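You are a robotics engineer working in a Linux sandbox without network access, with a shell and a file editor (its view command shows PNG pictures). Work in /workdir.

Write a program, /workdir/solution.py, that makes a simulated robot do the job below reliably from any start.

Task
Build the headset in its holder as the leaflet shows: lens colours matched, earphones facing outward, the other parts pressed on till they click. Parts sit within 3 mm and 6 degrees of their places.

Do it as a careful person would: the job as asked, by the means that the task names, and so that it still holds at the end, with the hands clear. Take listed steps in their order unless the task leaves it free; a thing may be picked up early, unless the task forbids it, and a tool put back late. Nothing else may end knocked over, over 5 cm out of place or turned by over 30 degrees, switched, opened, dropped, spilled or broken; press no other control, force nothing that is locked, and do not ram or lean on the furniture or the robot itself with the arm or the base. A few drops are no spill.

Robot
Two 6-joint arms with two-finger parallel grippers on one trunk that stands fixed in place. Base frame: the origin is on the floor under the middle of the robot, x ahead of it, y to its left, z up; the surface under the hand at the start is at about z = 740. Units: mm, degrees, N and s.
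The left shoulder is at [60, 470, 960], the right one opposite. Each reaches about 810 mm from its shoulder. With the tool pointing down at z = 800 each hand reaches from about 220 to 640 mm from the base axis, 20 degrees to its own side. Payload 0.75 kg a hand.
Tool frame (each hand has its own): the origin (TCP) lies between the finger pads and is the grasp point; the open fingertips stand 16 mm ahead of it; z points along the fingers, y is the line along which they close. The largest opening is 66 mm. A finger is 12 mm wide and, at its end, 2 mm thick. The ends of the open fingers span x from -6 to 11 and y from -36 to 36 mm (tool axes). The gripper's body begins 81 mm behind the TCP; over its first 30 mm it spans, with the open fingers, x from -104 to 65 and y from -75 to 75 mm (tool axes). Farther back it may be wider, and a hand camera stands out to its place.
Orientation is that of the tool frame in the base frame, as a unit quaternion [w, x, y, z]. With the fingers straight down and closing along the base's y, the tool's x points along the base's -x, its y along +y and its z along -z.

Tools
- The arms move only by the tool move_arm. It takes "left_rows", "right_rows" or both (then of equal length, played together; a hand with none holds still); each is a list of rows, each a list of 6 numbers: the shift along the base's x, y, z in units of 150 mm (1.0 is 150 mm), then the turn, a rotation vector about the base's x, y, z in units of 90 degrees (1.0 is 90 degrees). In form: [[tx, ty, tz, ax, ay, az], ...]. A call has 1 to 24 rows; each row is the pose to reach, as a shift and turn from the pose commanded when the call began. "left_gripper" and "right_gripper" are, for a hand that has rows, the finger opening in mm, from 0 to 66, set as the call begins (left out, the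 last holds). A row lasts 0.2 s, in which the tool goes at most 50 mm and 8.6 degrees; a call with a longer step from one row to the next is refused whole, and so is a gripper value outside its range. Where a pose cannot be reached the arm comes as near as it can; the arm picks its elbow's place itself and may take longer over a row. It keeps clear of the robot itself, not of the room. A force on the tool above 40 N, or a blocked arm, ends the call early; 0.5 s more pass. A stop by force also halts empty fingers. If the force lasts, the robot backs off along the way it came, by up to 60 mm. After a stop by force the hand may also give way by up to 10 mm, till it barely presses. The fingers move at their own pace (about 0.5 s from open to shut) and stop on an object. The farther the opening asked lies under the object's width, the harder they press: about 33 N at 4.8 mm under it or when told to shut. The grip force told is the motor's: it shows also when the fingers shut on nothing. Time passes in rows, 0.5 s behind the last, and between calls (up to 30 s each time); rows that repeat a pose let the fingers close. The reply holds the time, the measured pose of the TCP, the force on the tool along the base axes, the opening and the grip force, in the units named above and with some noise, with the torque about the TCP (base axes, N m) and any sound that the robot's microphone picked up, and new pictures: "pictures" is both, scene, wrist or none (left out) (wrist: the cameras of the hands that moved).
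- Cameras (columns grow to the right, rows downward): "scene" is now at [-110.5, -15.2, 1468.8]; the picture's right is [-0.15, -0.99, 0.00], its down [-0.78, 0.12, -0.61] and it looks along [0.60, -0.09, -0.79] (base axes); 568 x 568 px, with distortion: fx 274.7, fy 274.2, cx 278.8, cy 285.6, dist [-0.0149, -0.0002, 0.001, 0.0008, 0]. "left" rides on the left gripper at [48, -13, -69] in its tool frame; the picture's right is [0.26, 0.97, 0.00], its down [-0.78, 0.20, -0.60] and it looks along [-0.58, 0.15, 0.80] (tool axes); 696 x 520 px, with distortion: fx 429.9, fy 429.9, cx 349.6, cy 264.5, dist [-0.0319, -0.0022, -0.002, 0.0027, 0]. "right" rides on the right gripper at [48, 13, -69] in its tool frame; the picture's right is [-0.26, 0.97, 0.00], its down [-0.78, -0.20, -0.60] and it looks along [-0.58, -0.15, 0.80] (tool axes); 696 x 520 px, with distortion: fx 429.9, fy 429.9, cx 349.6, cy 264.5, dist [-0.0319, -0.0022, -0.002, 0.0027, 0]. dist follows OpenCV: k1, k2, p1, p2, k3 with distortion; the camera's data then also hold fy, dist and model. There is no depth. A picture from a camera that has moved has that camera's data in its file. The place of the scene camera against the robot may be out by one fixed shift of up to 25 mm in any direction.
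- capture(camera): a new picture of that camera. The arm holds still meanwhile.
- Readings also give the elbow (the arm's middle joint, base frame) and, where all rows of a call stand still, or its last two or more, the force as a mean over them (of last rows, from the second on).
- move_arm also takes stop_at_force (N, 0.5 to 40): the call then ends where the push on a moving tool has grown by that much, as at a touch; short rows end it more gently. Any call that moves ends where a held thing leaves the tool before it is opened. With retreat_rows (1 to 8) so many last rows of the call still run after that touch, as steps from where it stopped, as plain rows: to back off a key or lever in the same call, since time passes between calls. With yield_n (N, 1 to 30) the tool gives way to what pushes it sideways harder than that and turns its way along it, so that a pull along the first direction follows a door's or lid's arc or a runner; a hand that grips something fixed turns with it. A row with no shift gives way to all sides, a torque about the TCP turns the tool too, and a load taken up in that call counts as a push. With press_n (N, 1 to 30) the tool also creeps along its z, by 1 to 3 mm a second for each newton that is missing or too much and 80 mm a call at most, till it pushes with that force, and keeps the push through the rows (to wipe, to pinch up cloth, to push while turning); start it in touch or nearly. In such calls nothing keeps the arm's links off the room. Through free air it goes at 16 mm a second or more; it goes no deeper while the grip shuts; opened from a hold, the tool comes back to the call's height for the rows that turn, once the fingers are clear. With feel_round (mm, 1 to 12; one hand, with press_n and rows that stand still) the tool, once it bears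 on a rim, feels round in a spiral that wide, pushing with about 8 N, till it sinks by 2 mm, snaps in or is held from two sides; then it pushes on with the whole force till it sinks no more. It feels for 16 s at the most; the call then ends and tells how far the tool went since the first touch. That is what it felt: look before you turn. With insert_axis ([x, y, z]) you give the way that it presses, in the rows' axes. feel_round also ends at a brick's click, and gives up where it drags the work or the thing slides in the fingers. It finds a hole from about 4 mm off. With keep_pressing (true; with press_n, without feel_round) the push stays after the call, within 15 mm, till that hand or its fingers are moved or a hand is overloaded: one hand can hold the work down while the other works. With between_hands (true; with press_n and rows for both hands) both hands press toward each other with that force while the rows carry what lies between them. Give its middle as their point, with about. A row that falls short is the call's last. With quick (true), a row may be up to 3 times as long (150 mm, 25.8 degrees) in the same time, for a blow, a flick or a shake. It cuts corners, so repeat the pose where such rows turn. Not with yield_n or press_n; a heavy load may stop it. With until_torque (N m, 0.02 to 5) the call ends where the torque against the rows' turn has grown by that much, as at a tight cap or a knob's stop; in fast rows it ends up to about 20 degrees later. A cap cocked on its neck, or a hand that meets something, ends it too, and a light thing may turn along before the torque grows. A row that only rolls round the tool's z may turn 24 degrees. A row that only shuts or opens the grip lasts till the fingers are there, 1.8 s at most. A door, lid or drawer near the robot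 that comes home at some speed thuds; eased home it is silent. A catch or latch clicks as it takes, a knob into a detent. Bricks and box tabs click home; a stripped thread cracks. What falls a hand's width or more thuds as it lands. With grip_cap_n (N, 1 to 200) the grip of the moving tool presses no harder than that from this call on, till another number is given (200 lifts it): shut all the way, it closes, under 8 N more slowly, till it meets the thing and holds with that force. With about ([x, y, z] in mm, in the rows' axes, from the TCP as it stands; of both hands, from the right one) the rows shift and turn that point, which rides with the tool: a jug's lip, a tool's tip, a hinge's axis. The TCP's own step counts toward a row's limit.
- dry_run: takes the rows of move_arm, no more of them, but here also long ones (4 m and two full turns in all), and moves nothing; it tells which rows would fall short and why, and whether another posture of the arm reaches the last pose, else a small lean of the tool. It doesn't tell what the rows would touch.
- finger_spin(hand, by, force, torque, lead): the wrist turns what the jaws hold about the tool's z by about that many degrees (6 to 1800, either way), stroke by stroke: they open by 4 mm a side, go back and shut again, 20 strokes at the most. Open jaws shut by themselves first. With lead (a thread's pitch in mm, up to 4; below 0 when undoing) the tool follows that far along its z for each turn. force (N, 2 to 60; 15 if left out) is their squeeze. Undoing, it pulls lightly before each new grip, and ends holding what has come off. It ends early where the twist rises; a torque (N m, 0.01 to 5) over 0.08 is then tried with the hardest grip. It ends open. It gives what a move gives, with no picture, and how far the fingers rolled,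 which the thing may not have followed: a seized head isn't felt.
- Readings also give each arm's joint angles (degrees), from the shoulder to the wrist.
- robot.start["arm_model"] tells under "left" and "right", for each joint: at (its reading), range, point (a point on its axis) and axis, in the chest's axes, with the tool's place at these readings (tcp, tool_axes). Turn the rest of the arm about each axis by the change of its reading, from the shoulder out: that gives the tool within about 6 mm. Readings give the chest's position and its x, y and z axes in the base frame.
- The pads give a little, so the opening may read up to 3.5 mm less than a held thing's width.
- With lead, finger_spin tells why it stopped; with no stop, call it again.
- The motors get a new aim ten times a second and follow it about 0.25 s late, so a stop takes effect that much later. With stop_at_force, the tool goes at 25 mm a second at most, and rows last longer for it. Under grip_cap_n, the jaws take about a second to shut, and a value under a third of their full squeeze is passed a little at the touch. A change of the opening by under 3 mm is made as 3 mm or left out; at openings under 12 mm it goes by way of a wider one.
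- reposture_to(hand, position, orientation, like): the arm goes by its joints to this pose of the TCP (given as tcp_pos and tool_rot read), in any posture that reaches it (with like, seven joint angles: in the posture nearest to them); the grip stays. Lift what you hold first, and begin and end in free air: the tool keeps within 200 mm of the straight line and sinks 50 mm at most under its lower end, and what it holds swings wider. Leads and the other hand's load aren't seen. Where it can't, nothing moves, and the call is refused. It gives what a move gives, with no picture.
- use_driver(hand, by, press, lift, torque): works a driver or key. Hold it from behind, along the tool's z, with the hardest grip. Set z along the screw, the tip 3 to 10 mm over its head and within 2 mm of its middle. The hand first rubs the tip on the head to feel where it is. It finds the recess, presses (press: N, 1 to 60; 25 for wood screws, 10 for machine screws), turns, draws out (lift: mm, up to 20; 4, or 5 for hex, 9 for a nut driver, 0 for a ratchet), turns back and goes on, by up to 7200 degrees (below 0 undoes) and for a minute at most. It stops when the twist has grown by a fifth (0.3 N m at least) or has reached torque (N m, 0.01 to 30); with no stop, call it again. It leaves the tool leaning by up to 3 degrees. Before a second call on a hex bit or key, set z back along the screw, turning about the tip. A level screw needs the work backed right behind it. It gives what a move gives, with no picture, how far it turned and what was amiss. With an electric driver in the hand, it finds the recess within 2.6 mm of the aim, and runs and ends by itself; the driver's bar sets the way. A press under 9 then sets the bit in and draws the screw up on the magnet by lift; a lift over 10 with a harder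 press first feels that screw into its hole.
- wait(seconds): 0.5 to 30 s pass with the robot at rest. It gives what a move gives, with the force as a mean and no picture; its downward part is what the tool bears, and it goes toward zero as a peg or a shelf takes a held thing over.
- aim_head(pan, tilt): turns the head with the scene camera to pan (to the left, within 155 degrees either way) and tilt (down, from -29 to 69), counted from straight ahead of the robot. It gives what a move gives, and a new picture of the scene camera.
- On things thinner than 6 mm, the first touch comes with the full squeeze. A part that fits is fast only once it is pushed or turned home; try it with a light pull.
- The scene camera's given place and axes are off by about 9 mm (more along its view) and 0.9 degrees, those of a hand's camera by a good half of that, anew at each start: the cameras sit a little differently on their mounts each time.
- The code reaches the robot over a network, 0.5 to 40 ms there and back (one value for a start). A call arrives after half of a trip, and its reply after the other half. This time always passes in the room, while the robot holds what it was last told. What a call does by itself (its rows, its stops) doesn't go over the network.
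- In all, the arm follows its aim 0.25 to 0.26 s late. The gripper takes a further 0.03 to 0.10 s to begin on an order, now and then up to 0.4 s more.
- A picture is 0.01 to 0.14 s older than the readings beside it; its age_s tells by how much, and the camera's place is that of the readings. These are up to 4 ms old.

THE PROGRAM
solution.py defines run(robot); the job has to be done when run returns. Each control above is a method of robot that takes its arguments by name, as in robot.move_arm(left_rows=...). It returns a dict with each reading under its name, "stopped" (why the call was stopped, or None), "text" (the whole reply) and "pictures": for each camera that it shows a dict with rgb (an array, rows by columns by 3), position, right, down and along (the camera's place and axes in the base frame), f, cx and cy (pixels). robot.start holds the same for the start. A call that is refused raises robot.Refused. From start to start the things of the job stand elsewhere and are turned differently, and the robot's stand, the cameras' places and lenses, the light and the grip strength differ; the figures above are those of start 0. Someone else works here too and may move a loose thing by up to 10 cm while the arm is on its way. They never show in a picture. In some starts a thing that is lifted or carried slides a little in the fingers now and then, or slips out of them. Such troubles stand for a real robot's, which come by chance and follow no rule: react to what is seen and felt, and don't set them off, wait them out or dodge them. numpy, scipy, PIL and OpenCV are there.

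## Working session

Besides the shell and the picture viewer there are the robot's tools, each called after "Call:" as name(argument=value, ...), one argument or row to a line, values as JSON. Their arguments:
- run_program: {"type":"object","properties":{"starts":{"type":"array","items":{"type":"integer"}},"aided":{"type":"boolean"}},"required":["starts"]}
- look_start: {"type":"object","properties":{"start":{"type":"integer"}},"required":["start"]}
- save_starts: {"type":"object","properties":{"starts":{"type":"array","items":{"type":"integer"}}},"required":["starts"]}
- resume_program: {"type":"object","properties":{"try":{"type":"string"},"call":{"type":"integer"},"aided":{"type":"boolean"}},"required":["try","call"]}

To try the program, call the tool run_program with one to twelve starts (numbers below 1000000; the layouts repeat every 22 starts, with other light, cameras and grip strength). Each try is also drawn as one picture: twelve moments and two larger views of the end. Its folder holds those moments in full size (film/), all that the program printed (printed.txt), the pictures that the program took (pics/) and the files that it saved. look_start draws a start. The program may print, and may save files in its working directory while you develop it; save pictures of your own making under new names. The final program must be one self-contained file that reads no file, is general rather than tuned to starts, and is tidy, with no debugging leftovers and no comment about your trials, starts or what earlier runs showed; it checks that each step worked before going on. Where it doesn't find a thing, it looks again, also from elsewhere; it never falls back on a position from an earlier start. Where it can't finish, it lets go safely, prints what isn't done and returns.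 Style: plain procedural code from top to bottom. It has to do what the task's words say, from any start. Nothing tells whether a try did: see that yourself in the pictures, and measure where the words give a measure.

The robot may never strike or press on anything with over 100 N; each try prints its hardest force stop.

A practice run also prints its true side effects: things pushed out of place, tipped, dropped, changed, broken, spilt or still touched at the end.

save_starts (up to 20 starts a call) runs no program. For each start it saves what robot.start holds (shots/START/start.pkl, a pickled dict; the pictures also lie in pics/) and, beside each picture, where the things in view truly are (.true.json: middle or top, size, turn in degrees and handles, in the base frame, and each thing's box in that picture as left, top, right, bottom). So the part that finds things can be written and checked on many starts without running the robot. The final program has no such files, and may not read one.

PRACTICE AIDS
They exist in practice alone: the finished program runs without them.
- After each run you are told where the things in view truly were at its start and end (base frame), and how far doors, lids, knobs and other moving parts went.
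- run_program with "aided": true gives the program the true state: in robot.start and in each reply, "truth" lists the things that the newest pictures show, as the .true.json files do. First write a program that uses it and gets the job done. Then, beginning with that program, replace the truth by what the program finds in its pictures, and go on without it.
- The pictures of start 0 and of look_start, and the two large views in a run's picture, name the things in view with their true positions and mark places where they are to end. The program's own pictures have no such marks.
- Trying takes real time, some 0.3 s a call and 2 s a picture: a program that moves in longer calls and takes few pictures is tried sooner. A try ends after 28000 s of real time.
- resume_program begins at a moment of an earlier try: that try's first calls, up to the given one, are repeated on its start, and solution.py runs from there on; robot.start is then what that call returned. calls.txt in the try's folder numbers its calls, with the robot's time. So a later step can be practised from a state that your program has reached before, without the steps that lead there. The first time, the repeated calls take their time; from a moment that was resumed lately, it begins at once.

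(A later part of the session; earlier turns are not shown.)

View /workdir/runs/030_start146/film.png

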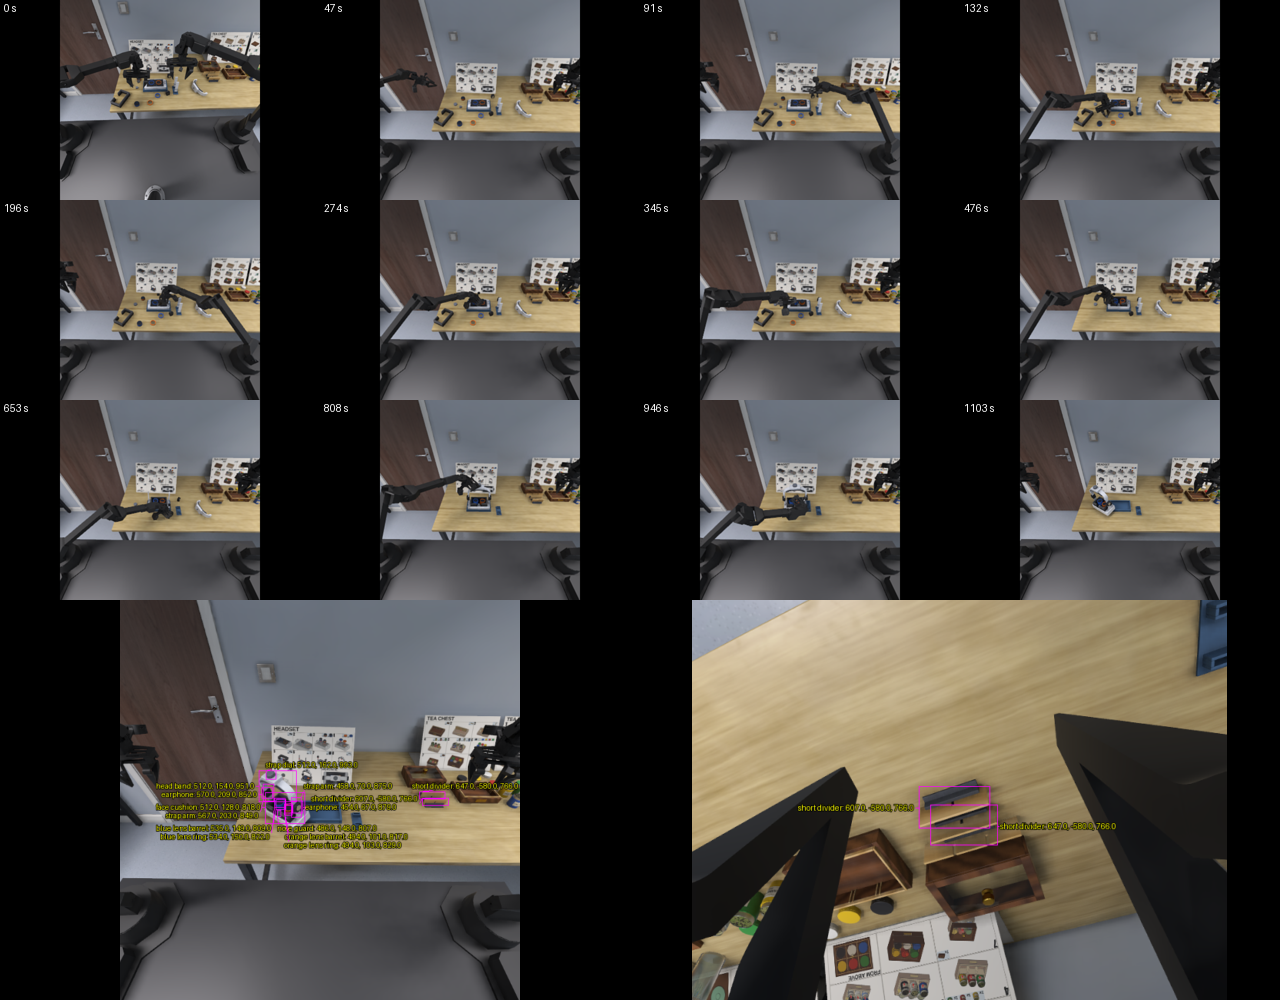

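```bash
cd /workdir; ls; wc -l src/*.py; cat src/92run.py; cat dbg.py
```

```text
RUNS
an1.py
an10.py
an2.py
an3.py
an4.py
an5.py
an6.py
an7.py
an8.py
an9.py
arm1.pkl
arm_data.py
arm_fit.py
arm_fit2.py
ba.py
body.pkl
build.py
clicks.py
core.py
crop.py
cu.pkl
dbg.py
dbg2.py
dev.py
dv.py
e1.py
e10.py
e2.py
e3.py
e4.py
e5.py
e6.py
e7.py
e8.py
e9.py
ed.py
finger.pkl
fit_body.py
fit_finger.py
fit_parts.py
hyst.py
lay.py
lib.py
lib0.py
mont.py
odd.py
ov.py
p1.py
p2.py
p3.py
parts.pkl
pics
plot.py
pm.py
refit.py
rf_c2.py
rf_cushion.py
runs
shots
solution.py
src
src_v1
src_v2
src_v3
src_v4
src_v5
src_v6
src_v7
start0
stiff.py
summ.py
t_aim.py
t_c2.py
t_cal.py
t_cal2.py
t_calls.py
t_catch.py
t_col.py
t_conf.py
t_cu.py
t_cu2.py
t_d2.py
t_det.py
t_dial.py
t_drift.py
t_dry.py
t_edge.py
t_f2.py
t_f3.py
t_fb.py
t_feat.py
t_find.py
t_hand.py
t_hard.py
t_hard2.py
t_keep.py
t_leaf.py
t_miss.py
t_miss2.py
t_n8.py
t_n9.py
t_nb.py
t_nb2.py
t_nb3.py
t_nb4.py
t_nose.py
t_obs.py
t_plan.py
t_poke.py
t_pol.py
t_press.py
t_rake.py
t_rake2.py
t_reg.py
t_risk.py
t_sd.py
t_spot.py
t_spot2.py
t_strap.py
t_sum.py
t_surv.py
t_susp.py
t_twin.py
t_way.py
t_yaw.py
v
  273 src/1core.py
  150 src/2models.py
   68 src/3arm.py
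  240 src/4belief.py
  189 src/5find.py
  236 src/6plan.py
  182 src/7move.py
  122 src/80survey.py
   96 src/81take.py
  204 src/90fit.py
   67 src/91rake.py
  142 src/92run.py
 1969 total
# ---------------------------------------------------------------- the job


def free_hands(robot):
    """Brings both hands into free air with nothing in them, an empty one first."""
    for hand in sorted(HANDS, key=lambda hand: bool(held_by(hand))):
        name = held_by(hand)
        grip(robot, hand, None)
        if name and ARM[hand]["width"] > 2 and seated(name, own_place(name)):
            leave_in_place(robot, name, hand)
        elif name and ARM[hand]["width"] > 2:
            glide(robot, hand, pose((PARTS[name]["depth"] + 15) * Z) @ where(hand), free=False)
            park(robot, other(hand))
            with contextlib.suppress(Trouble):
                if name in SLOTS:
                    put_back(robot, name, hand)
            if held_by(hand):
                get_rid_of(robot, name, hand)
        elif not parked(hand):
            grip(robot, hand, min(ARM[hand]["width"] + 12, 66))
            glide(robot, hand, backed_off(where(hand), 45), free=False)
            if name:
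                find_again(robot, name)


def keep_within_reach(robot, name):
    """Moves a part at the outset, if the growing headset would screen it or make it hard to get at when its turn comes."""
    now, later = (hardship(name, where(name), solids) for solids in (obstacles(name), obstacles_by_then(name)))
    screened = PARTS[name]["goal"][2, 3] > 90 and behind_body(middle(name, where(name)), 0)
    if (screened or later > now + 3) and set_aside(robot, name):
        return
    if not np.isfinite(later):
        make_room(robot, name)


def press_home(robot, name):
    """Presses a part that hasn't clicked yet and, if something has popped out, the parts before it too."""
    so_far = CLICKING[:CLICKING.index(name) + 1]
    for pressed in so_far[::-1] if HEARD["pops"] else [name]:
        if not clicked(name):
            press_with_fingertips(robot, pressed)
    if not clicked(name):
        raise Trouble(f"the {name} doesn't click")
    HEARD["pops"] = 0


def build_in(robot, name):
    """Brings a part from wherever it lies to its place, and presses it home."""
    for moves in itertools.count():
        if seated(name, own_place(name)):
            break
        if moves == 6:
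            raise Trouble(f"the {name} hasn't come to its place")
        cost, hand, index, parent, T = next_move(name)
        if not np.isfinite(cost):
            make_room(robot, name)
            continue
        take(robot, name, hand, index)
        PRESSED.discard(name)
        if parent:
            insert(robot, name, hand, T)
            leave_in_place(robot, name, hand)
        else:
            set_down(robot, name, hand, T)
        TRIED.clear()
    if name in CLICKING:
        press_home(robot, name)


def askew(name):
    off = off_by(name, own_place(name))
    return norm(off[:3]) > 2.5 or norm(off[3:5]) > 5


def look_over(robot):
    """Looks the built headset over from both sides, allowing for parts that have been pushed since they went in."""
    for name in PARTS:
        doubt(name, [1.5] * 3 + [2] * 3)
    for hand in HANDS:
        park(robot, other(hand))
        for height, slant in ((70, 30), (150, 55)):
            if turn_to(robot, hand, where("body")[:3, 3] + height * Z, 260, slant):
                look(robot, hand)


def set_right(robot, name):
    """Presses a part again if a closer look confirms that it sits askew."""
    if look_round(robot, name, where(name)[:3, 3]) and askew(name):
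        if name in CLICKING:
            press_with_fingertips(robot, name)
        if look_round(robot, name, where(name)[:3, 3]) and askew(name):
            raise Trouble(f"the {name} sits askew")


def persist(robot, step, name, tries):
    """Does a step with a part, once all parts that seem to have been moved are found again.
    After a trouble, finds the part anew and tries again; gives the last trouble if it fails."""
    trouble = None
    for _ in range(tries):
        try:
            if trouble or any(map(held_by, HANDS)):
                free_hands(robot)
            if name not in known() or trouble and not clicked(name):
                find_again(robot, name)
            for stray in loose_parts():
                if MISSED[stray] > 1:
                    find_again(robot, stray)
            step(robot, name)
            return None
        except (Trouble, robot.Refused) as error:
            trouble = error
    return trouble


def run(robot):
    begin_belief(robot.start)
    left_to_do = list(PARTS)
    try:
        survey(robot)
        for name in loose_parts():
            persist(robot, keep_within_reach, name, 3)
        for name in PARTS:
            trouble = persist(robot, build_in, name, 6)
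            if trouble:
                raise trouble
            left_to_do.remove(name)
        look_over(robot)
        for name in filter(askew, list(PARTS)[::-1]):
            left_to_do.append(name)
            trouble = persist(robot, set_right, name, 2)
            if trouble:
                raise trouble
            left_to_do.remove(name)
    except (Trouble, robot.Refused) as trouble:
        print(f"Not done: {', '.join(left_to_do)} ({trouble}).")
    try:
        if left_to_do:
            free_hands(robot)
        for hand in HANDS:
            park(robot, hand)
    except (Trouble, robot.Refused) as trouble:
        print(f"The hands aren't clear: {trouble}.")
# ---- development only
import pickle,time,os,traceback
np.set_printoptions(precision=2,suppress=True,linewidth=200)
LOG=[]; NOTE=[]
class Spy:
    def __init__(s,r): s.r=r; s.start=r.start; s.Refused=r.Refused; s.n=0; s.last=r.start; s.clock=r.start['clock']; s.keep('start',{},r.start)
    def keep(s,k,a,rep):
        LOG.append(('call',s.n,k,a,{x:(v if x!='pictures' else {c:{y:w for y,w in p.items() if y!='rgb'} for c,p in v.items()}) for x,v in rep.items()},{h:ARM[h].get('aim') for h in ARM}))
    def __getattr__(s,k):
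        def f(**a):
            s.n+=1; rep=getattr(s.r,k)(**a); s.keep(k,a,rep); s.last=rep; s.clock=rep.get('clock',s.clock)
            if rep.get('heard') or rep.get('stopped'): note('  !',k,rep.get('heard',''),rep.get('stopped') or '')
            return rep
        return f
SPY=[None]
def note(*a):
    NOTE.append(f"[{SPY[0].n} {SPY[0].clock:.0f}] "+' '.join(str(x) for x in a))
    if a[0]!='obs': open('notes.txt','w').write('\n'.join(NOTE)+'\n')
def small():
    B=copy.deepcopy(BELIEF); B['cov']=B['cov'].astype(np.float32); return B,copy.deepcopy(ARM)
_observe=observe
def observe(view,camera,names):
    st=small(); f=_observe(view,camera,names)
    LOG.append(('observe',SPY[0].n,camera,names,st,f)); note('obs',camera,{k[:14]:round(v,2) for k,v in f.items()}); return f
def finish():
    pickle.dump(LOG,open('log.pkl','wb')); open('notes.txt','w').write('\n'.join(NOTE)+'\n')
def wrap(fn):
    def run(robot):
        SPY[0]=Spy(robot)
        try: fn(SPY[0])
        except Exception: note(traceback.format_exc()); print(traceback.format_exc()[-600:])
        note('END',HEARD); finish()
    return run
def mark(tag): LOG.append(('mark',SPY[0].n,tag,small(),dict(BARE),copy.deepcopy((HEARD,{})))); note('MARK',tag)
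def resume(robot):
    """load the mark whose call fits robot.start best"""
    import glob
    def sig(r):
        return np.r_[r['left_tcp_pos'],r['right_tcp_pos'],r['clock']*.02]
    best=None
    for run in open('/workdir/RUNS').read().split():
        L=pickle.load(open(f'/workdir/runs/{run}/log.pkl','rb')); last=None
        for e in L:
            if e[0]=='call' and 'left_tcp_pos' in e[4]: last=e[4]
            if e[0]=='mark':
                d=norm(sig(last)-sig(robot.start))
                if best is None or d<=best[0]: best=(d,run,e)
    d,run,e=best; B,A=copy.deepcopy(e[3]); B['cov']=B['cov'].astype(float); BELIEF.update(B); ARM.update(A); [ARM[h].setdefault('push',0.0) for h in HANDS]; BARE.update(e[4])
    HEARD.update(e[5][0] if isinstance(e[5][0],dict) else {'clicks':len(e[5][0])})
    note('resumed',run,e[1],e[2],round(d,2)); return e[2]
def trz(name):
    ts=[t for t in (SPY[0].last.get('truth') or []) if t['name'] in name]
    if name in BELIEF['parent'] and len(ts)>1: c=middle(name,where(name)); ts=[min(ts,key=lambda t:norm(c-t['centre']))]
    return ' '.join(f"<{t['centre'][0]:.0f},{t['centre'][1]:.0f},{t['centre'][2]:.0f} y{t['yaw']:.0f} t{t['tilt']} f{t['foot_top_z'][0]:.0f}>" for t in ts)
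CUR={}
def state(n):
    if n not in BELIEF['parent']: return 'unknown '+trz(n)
    o=off_by(n,CUR['T']).round(1) if CUR.get('name')==n and 'T' in CUR and BELIEF['parent'][n] else middle(n,where(n)).round(0)
    return f"{o} {trz(n)} {trz('headset body')}"
def spy(fn,pre=None,post=None):
    def g(*a,**k):
        if pre: pre(*a,**k)
        r=fn(*a,**k)
        if post: post(r,*a,**k)
        return r
    return g
def _ins(robot,name,hand,T): CUR.update(name=name,T=T); note('INSERT',name,hand,'lean',int(np.degrees(np.arccos(-tool_for(name,'body',T)[2,2]))),reading_for(hand,tool_for(name,'body',T)).round())
insert=spy(insert,_ins)
bear=spy(bear,None,lambda r,robot,hand,tools,forces,point:note('  bear',hand[0],round(-forces[-1][2]),np.round(ARM[hand]['force']),state(held_by(hand) or CUR['poke'])))
catch=spy(catch,lambda robot,name,hand,T,way,aside:note(' catch',way.round(1)))
look_from_beside=spy(look_from_beside,None,lambda r,robot,name,hand:note(' BESIDE',state(name)))
get_rid_of=spy(get_rid_of,lambda robot,name,hand:(CUR.clear(),note('GET RID',name)))
check_grip=spy(check_grip,None,lambda r,robot,name,hand:note(' grip',round(r,2),ARM[hand]['width'],state(name)))
let_go=spy(let_go,None,lambda r,robot,name,hand,parent:note(' let go',state(name)))
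def _take(robot,name,hand,i): CUR.clear(); note('TAKE',name,hand,i,'lean',int(np.degrees(np.arccos(-(where(name)@PARTS[name]['grasps'][i])[2,2]))))
take=spy(take,_take)
press_with_fingertips=spy(press_with_fingertips,lambda robot,name:(CUR.update(poke=name),note('POKE',name)))
next_move=spy(next_move,None,lambda r,name,early=False:note('PLAN',name,round(float(r[0]),2),r[1],r[2],r[3],r[4][:3,3].round(0),'early'*early))
best_stroke=spy(best_stroke,None,lambda r,name:note('STROKE',name,r[:4],r[5:] ))
find_again=spy(find_again,lambda robot,name:(CUR.clear(),note('FIND',name,state(name))),lambda r,robot,name:note(' found',state(name),'tilt',int(np.degrees(np.arccos(min(1,where(name)[2,2]))))))
put_back=spy(put_back,lambda robot,name,hand:note('PUT BACK',name))
build_in=spy(build_in,lambda robot,name:mark('build '+name) if not(BELIEF['parent'][name]=='body' and (clicked(name) or 'ear' in name)) else 0)
def offs(): return ' '.join(f"{n.replace(' ','')[:9]}:{norm(o[:3]):.1f}/{norm(o[3:5]):.1f}" for n in PARTS for o in [off_by(n,own_place(n))])
look_over=spy(look_over,None,lambda r,robot:note('OVER',offs()))
set_right=spy(set_right,lambda robot,name:(CUR.clear(),note('SET RIGHT',name)),lambda r,robot,name:note(' right?',offs()))
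class Trouble(Exception):
    def __init__(s,m): super().__init__(m); note('TROUBLE',m)
_begin,_survey,_keep=begin_belief,survey,keep_within_reach
def begin_belief(start):
    if start['clock']<=1: _begin(start)
def survey(robot):
    if robot.start['clock']>1:
        CUR['resumed']=RES[0]=resume(robot)
    else:
        _survey(robot); note('missing',[n for n in PARTS if n not in known()]); mark('surveyed')
RES=['surveyed']
def keep_within_reach(robot,name):
    if RES[0]=='surveyed': _keep(robot,name)
run=wrap(run)
```

```bash
cd /workdir; diff -ru src_v7 src | grep -v '^Only' | head -400
```

```text
diff -ru src_v7/4belief.py src/4belief.py
--- src_v7/4belief.py	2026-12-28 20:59:37.150807482 +0000
+++ src/4belief.py	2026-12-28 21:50:33.472419823 +0000
@@ -109,7 +109,7 @@
     BELIEF.update(parent={}, pose={}, joints={}, cov=np.zeros((STATES, STATES)))
     for hand in HANDS:
         q = told_angles(start, hand)
-        ARM[hand] = {"q": q, "width": start[f"{hand}_gripper_width"], "aim": resting_aim(hand, q), "bias": np.zeros(6)}
+        ARM[hand] = {"q": q, "width": start[f"{hand}_gripper_width"], "aim": resting_aim(hand, q), "bias": np.zeros(6), "push": 0.0}
         BELIEF["joints"][hand] = np.zeros(6)
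         doubt(hand + " joints", [1, 1, 1, 2, 2, 2])
         believe(hand + " base", None, pose(SHOULDER[hand]), [4, 4, 4, 0.3, 0.3, 0.3])
diff -ru src_v7/7move.py src/7move.py
--- src_v7/7move.py	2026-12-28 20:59:37.150931743 +0000
+++ src/7move.py	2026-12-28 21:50:33.479407028 +0000
@@ -3,6 +3,7 @@
 FRICTION = np.array([0.3, 0.6, 0.35, 0.2, 0.15, 0.4])
 SOFTNESS = np.array([0.65, 0.2, 0.2, 1.3, 0.75, 1.3])
 LEARNING = np.array([0.4, 0.5, 0.4, 0.25, 0.25, 0.25])
+JOINT_RANGES = np.array([(-173, -102, 17, -173, 4, -173), (173, 69.5, 176, 173, 125, 173)])
 PARKED = np.array([-5, -15, 100, 0, 90, 0.0])
 HEARD = {"clicks": 0, "pops": 0}
 
@@ -24,7 +25,7 @@
 
 
 def take_in(reply):
-    """Notes the readings of a reply."""
+    """Notes the readings of a reply. A held cushion is squashed as a whole, as much as its wall between the fingers."""
     listen(reply)
     for hand in HANDS:
         q = told_angles(reply, hand)
@@ -32,18 +33,23 @@
         ARM[hand].update(q=q, width=reply[f"{hand}_gripper_width"], force=np.array(reply[f"{hand}_ft_force"]))
         if travel > 0.5:
             moved_by(hand, travel)
+        if held_by(hand) == "face cushion":
+            held, squash = BELIEF["pose"]["face cushion"], np.diag([1, np.clip((ARM[hand]["width"] + 1) / 12, 0.6, 1), 1, 1])
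+            MODELS["face cushion"] = cushion_model(inv(held) @ squash @ held)
     return reply
 
 
 def play(robot, hand, commands, width=None, **options):
-    """Sends joint commands to an arm, one a row. After a stop, both arms are commanded to stay where they are."""
+    """Sends joint commands to an arm, one a row. After a stop, both arms are commanded to stay where they are.
+    A push that falls short goes on, so it is no reason to break off."""
     for sent in range(0, len(commands), 24):
-        aims = [read_pose(hand, q) for q in commands[sent:sent + 24]]
+        aims = [read_pose(hand, np.clip(q, *JOINT_RANGES)) for q in commands[sent:sent + 24]]
         rows = [(between(ARM[hand]["aim"], aim) / [150, 150, 150, 90, 90, 90]).tolist() for aim in aims]
         grip = {} if width is None else {f"{hand}_gripper": float(width)}
         reply = take_in(robot.move_arm(**{f"{hand}_rows": rows}, **grip, **options))
+        fell_short = "short by" in reply["text"] and not ARM[hand]["push"]
         ARM[hand].update(aim=aims[-1], push=0.0)
-        if reply["stopped"] or "short by" in reply["text"]:
+        if reply["stopped"] or fell_short:
             for halted in HANDS if reply["stopped"] else [hand]:
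                 ARM[halted].update(aim=resting_aim(halted, ARM[halted]["q"]), push=0.0)
             raise Trouble(f"the {hand} arm stopped: {reply['stopped'] or 'out of reach'}")
@@ -70,10 +76,10 @@
 
 
 def detours(hand, q):
-    """Stations by which an arm may leave some joint angles: none, with a raised shoulder, or with the tool lifted straight up."""
+    """Stations by which an arm may leave some joint angles: none, with a raised shoulder, with the tool lifted or drawn back."""
     raised = [[q - lift * np.eye(6)[1]] for lift in (10, 22, 40)]
     lifted = [nearest_reading(hand, pose(height * Z) @ tool_at(hand, q)) for height in (60, 130)]
-    return [[], raised[0], raised[1], lifted[:1], raised[2], lifted]
+    return [[], raised[0], raised[1], lifted[:1], raised[2], lifted, [nearest_reading(hand, backed_off(tool_at(hand, q), 45))]]
 
 
 def travel(robot, hand, goal, width=None):
@@ -169,8 +175,8 @@
 
 
 def turn_to(robot, hand, point, distance, slant, unlike=()):
-    """Moves a hand so that its camera sees a point; tells whether it could."""
+    """Opens a hand and moves it so that its camera sees a point; tells whether it could."""
     T = viewpoint(hand, np.array(point, float), distance, slant, unlike)
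     if T is not None:
-        travel(robot, hand, nearest_reading(hand, T))
+        travel(robot, hand, nearest_reading(hand, T), 66)
     return T is not None
diff -ru src_v7/81take.py src/81take.py
--- src_v7/81take.py	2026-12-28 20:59:37.150963743 +0000
+++ src/81take.py	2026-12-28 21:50:33.474104314 +0000
@@ -7,9 +7,6 @@
     """Looks how a held part sits in the fingers, allowing for a slip; tells how well it fits the picture."""
     if ARM[hand]["width"] < 2:
         raise Trouble(f"the {name} has slipped out of the fingers")
-    if name == "face cushion":
-        squash = np.diag([1, min(1, (ARM[hand]["width"] + 1) / 12), 1, 1])
-        MODELS[name] = cushion_model(inv(BELIEF["pose"][name]) @ squash @ BELIEF["pose"][name])
     view, before, tried = snap(robot, hand), copy.deepcopy(BELIEF), []
     for slip in (0.5, 4):
         BELIEF.update(copy.deepcopy(before))
@@ -65,7 +62,6 @@
     """Opens the fingers and draws the hand back."""
     grip(robot, hand, min(ARM[hand]["width"] + OPEN_TO_LEAVE + 2, 66))
     attach(name, parent, [0.7, 0.7, 0.7, 1.5, 1.5, 1.5])
-    MODELS[name] = PARTS[name]["model"]
     glide(robot, hand, backed_off(where(hand), HOVER), free=False)
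 
 
diff -ru src_v7/90fit.py src/90fit.py
--- src_v7/90fit.py	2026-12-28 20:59:37.150978483 +0000
+++ src/90fit.py	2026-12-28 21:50:33.479917468 +0000
@@ -197,6 +197,7 @@
     """Puts a held strap arm back into its slot in the stand."""
     slot = pose([SLOTS[name], -178, 4])
     insert(robot, name, hand, slot)
+    CAUGHT.discard(name)
     let_go(robot, name, hand, "holder")
     believe(name, "holder", slot, [0.3, 0.3, 0.2, 1.5, 4, 1.5])
     if look(robot, hand)[1].get(name, 0) < FITS:
diff -ru src_v7/92run.py src/92run.py
--- src_v7/92run.py	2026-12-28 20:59:37.151054113 +0000
+++ src/92run.py	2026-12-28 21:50:33.483791401 +0000
@@ -20,7 +20,6 @@
             grip(robot, hand, min(ARM[hand]["width"] + 12, 66))
             glide(robot, hand, backed_off(where(hand), 45), free=False)
             if name:
-                MODELS[name] = PARTS[name]["model"]
                 find_again(robot, name)
 
 
@@ -68,6 +67,31 @@
         press_home(robot, name)
 
 
+def askew(name):
+    off = off_by(name, own_place(name))
+    return norm(off[:3]) > 2.5 or norm(off[3:5]) > 5
+
+
+def look_over(robot):
+    """Looks the built headset over from both sides, allowing for parts that have been pushed since they went in."""
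+    for name in PARTS:
+        doubt(name, [1.5] * 3 + [2] * 3)
+    for hand in HANDS:
+        park(robot, other(hand))
+        for height, slant in ((70, 30), (150, 55)):
+            if turn_to(robot, hand, where("body")[:3, 3] + height * Z, 260, slant):
+                look(robot, hand)
+
+
+def set_right(robot, name):
+    """Presses a part again if a closer look confirms that it sits askew."""
+    if look_round(robot, name, where(name)[:3, 3]) and askew(name):
+        if name in CLICKING:
+            press_with_fingertips(robot, name)
+        if look_round(robot, name, where(name)[:3, 3]) and askew(name):
+            raise Trouble(f"the {name} sits askew")
+
+
 def persist(robot, step, name, tries):
     """Does a step with a part, once all parts that seem to have been moved are found again.
     After a trouble, finds the part anew and tries again; gives the last trouble if it fails."""
@@ -100,6 +124,13 @@
             if trouble:
                 raise trouble
             left_to_do.remove(name)
+        look_over(robot)
+        for name in filter(askew, list(PARTS)[::-1]):
+            left_to_do.append(name)
+            trouble = persist(robot, set_right, name, 2)
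+            if trouble:
+                raise trouble
+            left_to_do.remove(name)
     except (Trouble, robot.Refused) as trouble:
         print(f"Not done: {', '.join(left_to_do)} ({trouble}).")
     try:
```

```bash
cd /workdir; cat src/7move.py src/81take.py src/90fit.py
```

```text
# ---------------------------------------------------------------- moving and looking

FRICTION = np.array([0.3, 0.6, 0.35, 0.2, 0.15, 0.4])
SOFTNESS = np.array([0.65, 0.2, 0.2, 1.3, 0.75, 1.3])
LEARNING = np.array([0.4, 0.5, 0.4, 0.25, 0.25, 0.25])
JOINT_RANGES = np.array([(-173, -102, 17, -173, 4, -173), (173, 69.5, 176, 173, 125, 173)])
PARKED = np.array([-5, -15, 100, 0, 90, 0.0])
HEARD = {"clicks": 0, "pops": 0}


class Trouble(Exception):
    """A step went wrong, in a way after which another try makes sense."""


def listen(reply):
    """Counts the parts that have clicked home and not popped out again."""
    sounds = reply.get("heard") or ""
    HEARD["pops"] += sounds.count("pop")
    HEARD["clicks"] += sounds.count("snap") - sounds.count("pop")
    return reply


def clicked(name):
    return name in CLICKING[:max(HEARD["clicks"], 0)]


def take_in(reply):
    """Notes the readings of a reply. A held cushion is squashed as a whole, as much as its wall between the fingers."""
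    listen(reply)
    for hand in HANDS:
        q = told_angles(reply, hand)
        travel = norm(between(read_pose(hand, q), read_pose(hand, ARM[hand]["q"])) * [1, 1, 1, 3, 3, 3])
        ARM[hand].update(q=q, width=reply[f"{hand}_gripper_width"], force=np.array(reply[f"{hand}_ft_force"]))
        if travel > 0.5:
            moved_by(hand, travel)
        if held_by(hand) == "face cushion":
            held, squash = BELIEF["pose"]["face cushion"], np.diag([1, np.clip((ARM[hand]["width"] + 1) / 12, 0.6, 1), 1, 1])
            MODELS["face cushion"] = cushion_model(inv(held) @ squash @ held)
    return reply


def play(robot, hand, commands, width=None, **options):
    """Sends joint commands to an arm, one a row. After a stop, both arms are commanded to stay where they are.
    A push that falls short goes on, so it is no reason to break off."""
    for sent in range(0, len(commands), 24):
        aims = [read_pose(hand, np.clip(q, *JOINT_RANGES)) for q in commands[sent:sent + 24]]
        rows = [(between(ARM[hand]["aim"], aim) / [150, 150, 150, 90, 90, 90]).tolist() for aim in aims]
        grip = {} if width is None else {f"{hand}_gripper": float(width)}
        reply = take_in(robot.move_arm(**{f"{hand}_rows": rows}, **grip, **options))
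        fell_short = "short by" in reply["text"] and not ARM[hand]["push"]
        ARM[hand].update(aim=aims[-1], push=0.0)
        if reply["stopped"] or fell_short:
            for halted in HANDS if reply["stopped"] else [hand]:
                ARM[halted].update(aim=resting_aim(halted, ARM[halted]["q"]), push=0.0)
            raise Trouble(f"the {hand} arm stopped: {reply['stopped'] or 'out of reach'}")
    return reply


def commanded(hand):
    return angles_for(hand, pose(-SHOULDER[hand]) @ ARM[hand]["aim"])


def command_for(hand, q, heading):
    """The joint command that makes an arm come to rest at some angles, when its joints get there in certain directions."""
    return q - sag(hand, q) + ARM[hand]["bias"] + FRICTION * np.clip(heading / 0.12, -1, 1)


def steps_along(hand, stations, shift=46.0, angle=8.0):
    """Joint angles on straight lines between some stations, close enough for one row each."""
    steps = []
    for a, b in zip(stations, stations[1:]):
        fine = [read_pose(hand, q) for q in np.linspace(a, b, 9)]
        longest = max(max(norm(d[:3]) / shift, norm(d[3:]) / angle) for d in map(between, fine, fine[1:]))
        steps += list(np.linspace(a, b, 1 + int(np.ceil(8 * longest)))[1:])
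    return steps


def detours(hand, q):
    """Stations by which an arm may leave some joint angles: none, with a raised shoulder, with the tool lifted or drawn back."""
    raised = [[q - lift * np.eye(6)[1]] for lift in (10, 22, 40)]
    lifted = [nearest_reading(hand, pose(height * Z) @ tool_at(hand, q)) for height in (60, 130)]
    return [[], raised[0], raised[1], lifted[:1], raised[2], lifted, [nearest_reading(hand, backed_off(tool_at(hand, q), 45))]]


def travel(robot, hand, goal, width=None):
    """Brings an arm to some joint angles, over the things that are in the way."""
    start, held = ARM[hand]["q"], held_by(hand)
    points = hand_points(round(max(ARM[hand]["width"], width or 0)))
    if held:
        points = np.vstack([points, placed(BELIEF["pose"][held], skin(PARTS[held]["model"], 3))])
    solids, ways = obstacles(held) + arm_solids(other(hand)), []
    leaving, arriving = detours(hand, start), detours(hand, goal)
    for i, k in sorted(itertools.product(range(len(leaving)), repeat=2), key=sum):
        stations = [start, *leaving[i], *arriving[k][::-1], goal]
        T = np.array([tool_at(hand, q) for q in [start] + steps_along(hand, stations, 14, 5)])
        from_ends = np.minimum(norm(T[:, :3, 3] - T[0, :3, 3]), norm(T[:, :3, 3] - T[-1, :3, 3]))
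        swept = arm_points(hand, T, points)
        swept[..., 3] += np.minimum(from_ends / 4, 20)[:, None]
        gaps = clearance(swept, solids)
        ways.append((gaps.min() - min(gaps[0], gaps[-1], 5), stations))
        if ways[-1][0] >= -0.5:
            break
    gap, stations = max(ways, key=first)
    if gap < -18:
        raise Trouble(f"the {hand} arm has no free way")
    ARM[hand]["bias"] *= np.exp(-norm(goal - start) / 60)
    commands = steps_along(hand, [commanded(hand)] + [command_for(hand, b, b - a) for a, b in zip(stations, stations[1:])])
    play(robot, hand, commands + commands[-1:] or [commanded(hand)], width)


def glide(robot, hand, T, pace=15.0, width=None, free=True):
    """Moves a hand in a straight line; in free air, learns from how far it ends off."""
    start = where(hand)
    way = between(start, T)
    count = 1 + int(max(norm(way[:3]) / pace, norm(way[3:]) / 6))
    path = [nearest_reading(hand, nudged(start, way * k / count)) for k in range(count + 1)]
    commands = [command_for(hand, b, (b - a) * count) for a, b in zip(path, path[1:])]
    reply = play(robot, hand, steps_along(hand, [commanded(hand)] + commands + commands[-1:]) + commands[-1:], width)
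    if free:
        ARM[hand]["bias"] += LEARNING * np.clip(path[-1] - ARM[hand]["q"], -1, 1)
    return reply


def bear(robot, hand, tools, forces, point):
    """Leads a hand through some poses, one a row, while a point that rides with it pushes with some forces."""
    path, commands = [nearest_reading(hand, tool) for tool in tools], []
    for before, q, force in zip([ARM[hand]["q"], *path], path, forces):
        slopes = joint_slopes(hand, q, apply(links(hand, q)[6], point))
        sinking = np.linalg.solve(slopes, np.r_[0, 0, -1, 0, 0, 0])
        commands.append(command_for(hand, q, 4 * (q - before) + sinking) + SOFTNESS * np.degrees(slopes[:3].T @ force) / 1000)
    play(robot, hand, steps_along(hand, [commanded(hand)] + commands) + commands[-1:])
    ARM[hand]["push"] = -forces[-1][2]


def settle(robot, hand, T, tolerance, tries=4):
    """Glides to a pose, and tries again until the fingertips are near enough."""
    for _ in range(tries):
        glide(robot, hand, T)
        if norm(apply(where(hand), PAD) - apply(T, PAD)) < tolerance:
            break


def parked(hand):
    return norm(ARM[hand]["q"] - PARKED) < 5


def park(robot, hand):
    """Brings an arm out of the way. If it comes to rest far off even there, in free air, its command was not as believed."""
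    if not parked(hand):
        travel(robot, hand, PARKED)
    if not parked(hand):
        ARM[hand]["aim"] = resting_aim(hand, ARM[hand]["q"])


def grip(robot, hand, width, **options):
    return play(robot, hand, [commanded(hand)], width, **options)


def snap(robot, hand):
    return prepare(listen(robot.capture(camera=hand))["pictures"][hand])


def in_sight():
    return [name for name in known() if name != "leaflet"]


def look(robot, hand):
    """Takes a picture with a hand's camera and takes in what it shows; gives the view and how well each thing in it fits.
    Counts how often a thing hasn't shown where it should since it last did."""
    view = snap(robot, hand)
    fits = observe(view, hand + " camera", in_sight())
    for name, fit in fits.items():
        MISSED[name] = 0 if fit > 0.5 else MISSED[name] + (fit < 0.2)
    return view, fits


def turn_to(robot, hand, point, distance, slant, unlike=()):
    """Opens a hand and moves it so that its camera sees a point; tells whether it could."""
    T = viewpoint(hand, np.array(point, float), distance, slant, unlike)
    if T is not None:
        travel(robot, hand, nearest_reading(hand, T), 66)
    return T is not None
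# ---------------------------------------------------------------- taking and leaving parts

SLIP = np.array([0.6, 0.2, 0.6, 0.7, 2.0, 0.7])


def check_grip(robot, name, hand):
    """Looks how a held part sits in the fingers, allowing for a slip; tells how well it fits the picture."""
    if ARM[hand]["width"] < 2:
        raise Trouble(f"the {name} has slipped out of the fingers")
    view, before, tried = snap(robot, hand), copy.deepcopy(BELIEF), []
    for slip in (0.5, 4):
        BELIEF.update(copy.deepcopy(before))
        doubt(name, slip * SLIP, PAD)
        tried.append((observe(view, hand + " camera", in_sight()).get(name, 0), copy.deepcopy(BELIEF)))
        if tried[0][0] > 0.55:
            break
    fit, belief = tried[-1] if tried[-1][0] > max(1.3 * tried[0][0], FITS) else tried[0]
    BELIEF.update(belief)
    return fit


def see_in_place(robot, name, hand, enough):
    """Makes sure that a part still is where a hand is going; gives the view."""
    view, fits = look(robot, hand)
    if fits.get(name, 0) < enough:
        raise Trouble(f"the {name} isn't where it was")
    return view


def take(robot, name, hand, index):
    """Takes a part in one of its grasps and lifts it."""
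    grasp, width = PARTS[name]["grasps"][index], PARTS[name]["widths"][index]
    lift = max(40, PARTS[name]["depth"] + 15) if BELIEF["parent"][name] else 40
    TRIED.append((name, hand, index))
    park(robot, other(hand))
    travel(robot, hand, nearest_reading(hand, backed_off(where(name) @ grasp, HOVER)), min(width + OPEN_TO_TAKE, 66))
    doubt(name, [1, 1, 0, 0, 0, 0])
    view = see_in_place(robot, name, hand, 0.3)
    if name in loose_parts() and not alike_all_round(name, where(name)) and lies_turned_round(view, hand + " camera", name):
        raise Trouble(f"the {name} lies the other way round")
    glide(robot, hand, backed_off(where(name) @ grasp, 22))
    see_in_place(robot, name, hand, 0.2)
    glide(robot, hand, backed_off(where(name) @ grasp, 7))
    settle(robot, hand, where(name) @ grasp, 1.0)
    grip(robot, hand, 0)
    if abs(ARM[hand]["width"] - width + 1.5) > 3.5:
        raise Trouble(f"the fingers missed the {name}")
    off = between(pose(PAD), relative(name, hand)[0] @ grasp @ pose(PAD)) * [1, 0, 1, 0, 1, 0]
    believe(name, hand, nudged(pose(PAD), off) @ inv(grasp @ pose(PAD)), [0] * 6)
    doubt(name, 1.5 * SLIP, PAD)
    glide(robot, hand, pose(lift * Z) @ where(hand), free=False)
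    if check_grip(robot, name, hand) < 0.35:
        raise Trouble(f"the {name} doesn't sit right in the fingers")


def tool_for(name, parent, T, height=0.0):
    """The pose of the hand that holds a part, for the part to be some way above a pose in some frame."""
    return where(parent) @ pose(height * Z) @ T @ inv(BELIEF["pose"][name])


def let_go(robot, name, hand, parent):
    """Opens the fingers and draws the hand back."""
    grip(robot, hand, min(ARM[hand]["width"] + OPEN_TO_LEAVE + 2, 66))
    attach(name, parent, [0.7, 0.7, 0.7, 1.5, 1.5, 1.5])
    glide(robot, hand, backed_off(where(hand), HOVER), free=False)


def set_down(robot, name, hand, T):
    """Sets a held part on the table. A place where it doesn't come down isn't chosen again."""
    travel(robot, hand, nearest_reading(hand, tool_for(name, None, T, 35)))
    check_grip(robot, name, hand)
    BLOCKED.append(middle(name, T))
    settle(robot, hand, tool_for(name, None, T, 5), 1.5, 2)
    glide(robot, hand, tool_for(name, None, T, -1), 3, free=False)
    if middle(name, where(name))[2] > middle(name, T)[2] + 6:
        raise Trouble(f"something lies under the {name}")
    BLOCKED.pop()
    let_go(robot, name, hand, None)
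    lay(name, hand + " camera", pose([*where(name)[:2, 3] - T[:2, 3], 0]) @ T)
    if look(robot, hand)[1].get(name, 0) < FITS:
        find_again(robot, name)


def get_rid_of(robot, name, hand):
    """Sets a held part on the bare table in a way that the grip allows: at rest if it can, else as it hangs."""
    solids, best = obstacles(name), (np.inf, None)
    for rest, risk in PARTS[name]["rests"] + [(standing(MODELS[name], where(name)), np.inf)]:
        poses, crowded = free_poses(name, rest, solids)
        if len(poses):
            tools = poses @ inv(BELIEF["pose"][name])
            gaps = clearance(arm_points(hand, tools, hand_points(ARM[hand]["width"] + OPEN_TO_LEAVE)), solids, TABLE - 3)
            cost = min(risk, 10) + crowded + strain(hand, tools) + strain(hand, pose(35 * Z) @ tools) + np.where(gaps > 1.5, 1 - tools[:, 2, 2] ** 2, np.inf)
            best = min(best, (cost.min(), poses[cost.argmin()]), key=first)
    if best[1] is None:
        raise Trouble(f"there is no place to leave the {name}")
    set_down(robot, name, hand, best[1])
# ---------------------------------------------------------------- fitting a part
# The joints are too soft to aim a part into a socket with half a millimetre of play. So the part is leant, set on the rim
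# beside its place, slid along until its low side is caught, and only then set straight and pressed home.

ASIDE = 2.5
GENTLE = {"arm": (4, 1.5), "earphone": (4, 2), "band": (5, 2), "dial": (5, 2)}
FIRMEST = 33.0
CAUGHT, PRESSED = set(), set()


def leant(name, way):
    """The lean (rotation vector, degrees) with which a part is slid in some direction, and how much that raises it."""
    mouth = PARTS[name]["mouth"]
    if PARTS[name]["round"]:
        slope, raised = way * np.clip(2.0 / mouth, -0.19, 0.19), 0.0
    else:
        slope = np.sign(way) * np.clip(1.3 / mouth, -0.11, 0.11) * [1, name != "head band"]
        raised = np.ptp(np.abs(slope * mouth))
    return np.degrees([-slope[1], slope[0], 0]), raised


def off_place(T, shift, lean):
    return nudged(T, np.r_[shift, lean])


def ways_to_slide(name, hand, T):
    """Level directions in which to slide a part into its place, the best first."""
    outward = (where("body") @ T)[:2, 3] - SHOULDER[hand][:2]
    outward /= norm(outward)
    if PARTS[name]["round"]:
        ways = np.array([apply(turn("z", a), [*outward, 0])[:2] for a in (0, 180, 40, -40, 140, -140)])
    else:
        ways = np.array([(1, 1), (1, -1), (-1, 1), (-1, -1)], float)
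    tools = np.array([tool_for(name, "body", off_place(T, [*(-ASIDE * way), PARTS[name]["depth"]], leant(name, way)[0])) for way in ways])
    gaps = clearance(arm_points(hand, tools, hand_points(ARM[hand]["width"])), obstacles(name))
    along = ways @ outward / norm(ways)
    return ways[np.argsort(strain(hand, tools) + (np.maximum(4 - gaps, 0) / 2) ** 2 + 2 * (1 - np.abs(along)) - 0.2 * along)]


def off_by(name, T):
    return between(T, relative(name, "body")[0])


def own_place(name):
    """The pose on the body in which a part is to end, in the turn that is nearest to its present one."""
    turns = len(PARTS[name]["twins"])
    return min((PARTS[name]["goal"] @ turn("z", 360 * k / turns) for k in range(turns)), key=lambda T: norm(off_by(name, T)[3:]))


def seated(name, T):
    """Whether a part has gone into a place, if perhaps not yet home. One that has been pressed in vain has not."""
    off, leeway = off_by(name, T), 8 if BELIEF["parent"][name] in HANDS else 3.5
    near = norm(off[:2]) < leeway and off[2] < (7 if PARTS[name]["depth"] > 10 else 3.8) and norm(off[3:]) < 15
    return clicked(name) or near and name not in PRESSED


def catch(robot, name, hand, T, way, aside):
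    """Sets a held part on the rim of its place, slides it in and sets it straight."""
    depth, (lean, raised), (down, across) = PARTS[name]["depth"], leant(name, way), GENTLE.get(name.split()[-1], (6, 4))
    start = np.r_[-aside * way, depth + raised]
    glide(robot, hand, tool_for(name, "body", off_place(T, start + 7 * Z, lean)))
    look(robot, hand)
    settle(robot, hand, tool_for(name, "body", off_place(T, start + 3 * Z, lean)), 1.5, 2)
    sunk, loaded, slid, straight = (np.interp(range(1, 24), span, [0, 1]) for span in ((0, 4), (4, 9), (9, 16), (16, 23)))
    tools = [tool_for(name, "body", off_place(T, np.r_[way * (s * (aside + 1) - aside), start[2] + 3 - 3.5 * d - r * raised], lean * (1 - r)))
             for d, s, r in zip(sunk, slid, straight)]
    forces = [np.r_[across * s * way / norm(way), -down * n - 2 * r] for n, s, r in zip(loaded, slid, straight)]
    for phase in (slice(0, 9), slice(9, 16), slice(16, 23)):
        bear(robot, hand, tools[phase], forces[phase], BELIEF["pose"][name][:3, 3])
    check_grip(robot, name, hand)


def sink(robot, hand, tool, point, drop, force, rock=0.0):
    """Leads a hand down toward a pose, while a point that rides with it rocks a little and pushes on a part with some force.
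    The arm learns from how far to the side it ends."""
    pivot, count = pose(apply(tool, point)), 6 + int(abs(drop) / 5)
    height = apply(where(hand), point)[2] - pivot[2, 3]
    tools = [off_place(pivot, (height - drop * t) * Z, rock * np.sin(np.pi * t) * np.r_[np.cos(7 * t), np.sin(7 * t), 0]) @ inv(pivot) @ tool
             for t in np.linspace(0, 1, count + 1)[1:]]
    bear(robot, hand, tools, -np.outer(np.interp(range(count), [-1, 3], [ARM[hand]["push"], force]), Z), point)
    aside = (apply(tool, PAD) - apply(where(hand), PAD)) * [1, 1, 0]
    aside *= np.clip(norm(aside) - 1, 0, 2) / (norm(aside) + 1e-6)
    ARM[hand]["bias"] += np.linalg.solve(joint_slopes(hand, ARM[hand]["q"]), np.r_[aside, 0, 0, 0])


def lower(robot, name, hand, T, drop, force):
    rock = min(1.0, 25 / np.abs(PARTS[name]["mouth"]).max())
    sink(robot, hand, tool_for(name, "body", T), BELIEF["pose"][name][:3, 3], drop, force, rock)


def ease_off(robot, hand, point):
    """Lets a push fade, without lifting or rocking what it bears on."""
    bear(robot, hand, [where(hand)] * 6, -np.outer(np.linspace(ARM[hand]["push"], 6, 7)[1:], Z), point)


def press_held(robot, name, hand, T):
    """Presses a held part ever harder until it clicks, as long as it goes in at all and the fingers don't slide down on it."""
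    for force in (12, 18, 24, 29, 34, 38, 42, 46, 50):
        height = off_by(name, T)[2]
        if clicked(name) or norm(ARM[hand]["force"]) > FIRMEST or height < -4 or force > 15 and height > PARTS[name]["depth"] - 1:
            break
        lower(robot, name, hand, T, 1, force)
    ease_off(robot, hand, BELIEF["pose"][name][:3, 3])


def fingertip(tool):
    """The lowest point of the shut fingers' end, in the tool's frame."""
    return np.array([4.5, 0, 15.4]) + np.multiply.outer(np.clip(-tool[..., 2, 0] / 0.03, -5, 5), X)


def poking(hand, point):
    """The cost of the easiest tool pose in which a hand, leaning to its own side, has its fingertips on a point; and that pose."""
    tools = pose(point) @ VIEWS
    tools[:, :3, 3] -= np.einsum("nij,nj->ni", tools[:, :3, :3], fingertip(tools))
    cost = np.maximum(strain(hand, tools), strain(hand, pose(25 * Z) @ tools)) + (np.degrees(np.arccos(-tools[:, 2, 2])) / 40) ** 2
    cost += 6 * np.maximum(0.35 + np.sign(SHOULDER[hand][1]) * tools[:, 1, 2], 0)
    order = np.argsort(cost)[:300]
    points = arm_points(hand, pose(6 * Z) @ tools[order], hand_points(0))
    gap = np.minimum(clearance(points, obstacles()), clearance(points + [0, 0, 0, 25], arm_solids(other(hand))))
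    cost = cost[order] + np.where(gap > 2, np.maximum(5 - gap, 0), np.inf)
    return cost.min(), tools[order[cost.argmin()]]


def press_with_fingertips(robot, name):
    """Presses a part that sits in its place until there is a click: with one hand, or a wide one with both, one at either end."""
    clicks = HEARD["clicks"]
    points = sorted(apply(where(name), PARTS[name]["press"]), key=lambda point: -point[1])
    hands, tools = HANDS if len(points) > 1 else [min(HANDS, key=lambda hand: poking(hand, points[0])[0])], {}
    park(robot, other(hands[0]))
    for hand, point in zip(hands, points):
        cost, tool = poking(hand, point)
        if not np.isfinite(cost):
            continue
        tools[hand] = inv(where(name)) @ tool
        travel(robot, hand, nearest_reading(hand, pose(25 * Z) @ tool), 0)
        look(robot, hand)
        settle(robot, hand, pose(4 * Z) @ where(name) @ tools[hand], 1.5, 3)
        sink(robot, hand, where(name) @ tools[hand], fingertip(tool), 4, 5)
    PRESSED.add(name)
    for force, hand in itertools.product((10, 15, 20, 25, 30, 34, 38, 42, 46), tools):
        if HEARD["clicks"] <= clicks and norm(ARM[hand]["force"]) < FIRMEST:
            sink(robot, hand, where(name) @ tools[hand], fingertip(where(hand)), 1, force)
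    for hand in tools:
        ease_off(robot, hand, fingertip(where(hand)))
    for hand in tools:
        glide(robot, hand, pose(30 * Z) @ where(hand), free=False)


def look_from_beside(robot, name, hand):
    """Has the other hand's camera see from two sides how a held part hangs."""
    watcher, used = other(hand), [where(hand + " camera")[:3, 2]]
    doubt(name, 1.5 * SLIP, PAD)
    for _ in range(2):
        if turn_to(robot, watcher, where(name)[:3, 3], 240, 60, used):
            look(robot, watcher)
            used.append(where(watcher + " camera")[:3, 2])
    park(robot, watcher)


def insert(robot, name, hand, T):
    """Brings a held part into a place on the body or in the stand, with a light push. Any further try begins with a look from beside."""
    depth = PARTS[name]["depth"]
    travel(robot, hand, nearest_reading(hand, tool_for(name, "body", T, depth + 25)))
    check_grip(robot, name, hand)
    for way, aside in zip(ways_to_slide(name, hand, T)[[0, 1, 0, 2]], (ASIDE, ASIDE + 0.5, ASIDE + 1.5, ASIDE + 1)):
        if not np.isfinite(strain(hand, tool_for(name, "body", T, depth))):
            break
        if name in CAUGHT:
            look_from_beside(robot, name, hand)
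        CAUGHT.add(name)
        catch(robot, name, hand, T, way, aside)
        lower(robot, name, hand, T, max(off_by(name, T)[2] - depth + 2, 2), 7)
        if depth > 10 and off_by(name, T)[2] < depth - 2:
            lower(robot, name, hand, T, off_by(name, T)[2] - 3, 4)
        if T[2, 3] > 40 and name in CLICKING and norm(apply(inv(BELIEF["pose"][name]), PAD)[:2]) < 30:
            press_held(robot, name, hand, T)
        else:
            lower(robot, name, hand, T, 2, 6)
        check_grip(robot, name, hand)
        if seated(name, T):
            return
        glide(robot, hand, tool_for(name, "body", T, depth + 12), free=False)
        check_grip(robot, name, hand)
    raise Trouble(f"the {name} doesn't go in")


def leave_in_place(robot, name, hand):
    """Lets go of a part that has gone into its place, and looks whether it stays there."""
    T = own_place(name)
    let_go(robot, name, hand, "body")
    believe(name, "body", T, [0.4, 0.4, 0.7, 0.7, 0.7, 0.7])
    if look(robot, hand)[1].get(name, 0) < FITS and not clicked(name):
        find_again(robot, name)


def put_back(robot, name, hand):
    """Puts a held strap arm back into its slot in the stand."""
    slot = pose([SLOTS[name], -178, 4])
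    insert(robot, name, hand, slot)
    CAUGHT.discard(name)
    let_go(robot, name, hand, "holder")
    believe(name, "holder", slot, [0.3, 0.3, 0.2, 1.5, 4, 1.5])
    if look(robot, hand)[1].get(name, 0) < FITS:
        find_again(robot, name)
```

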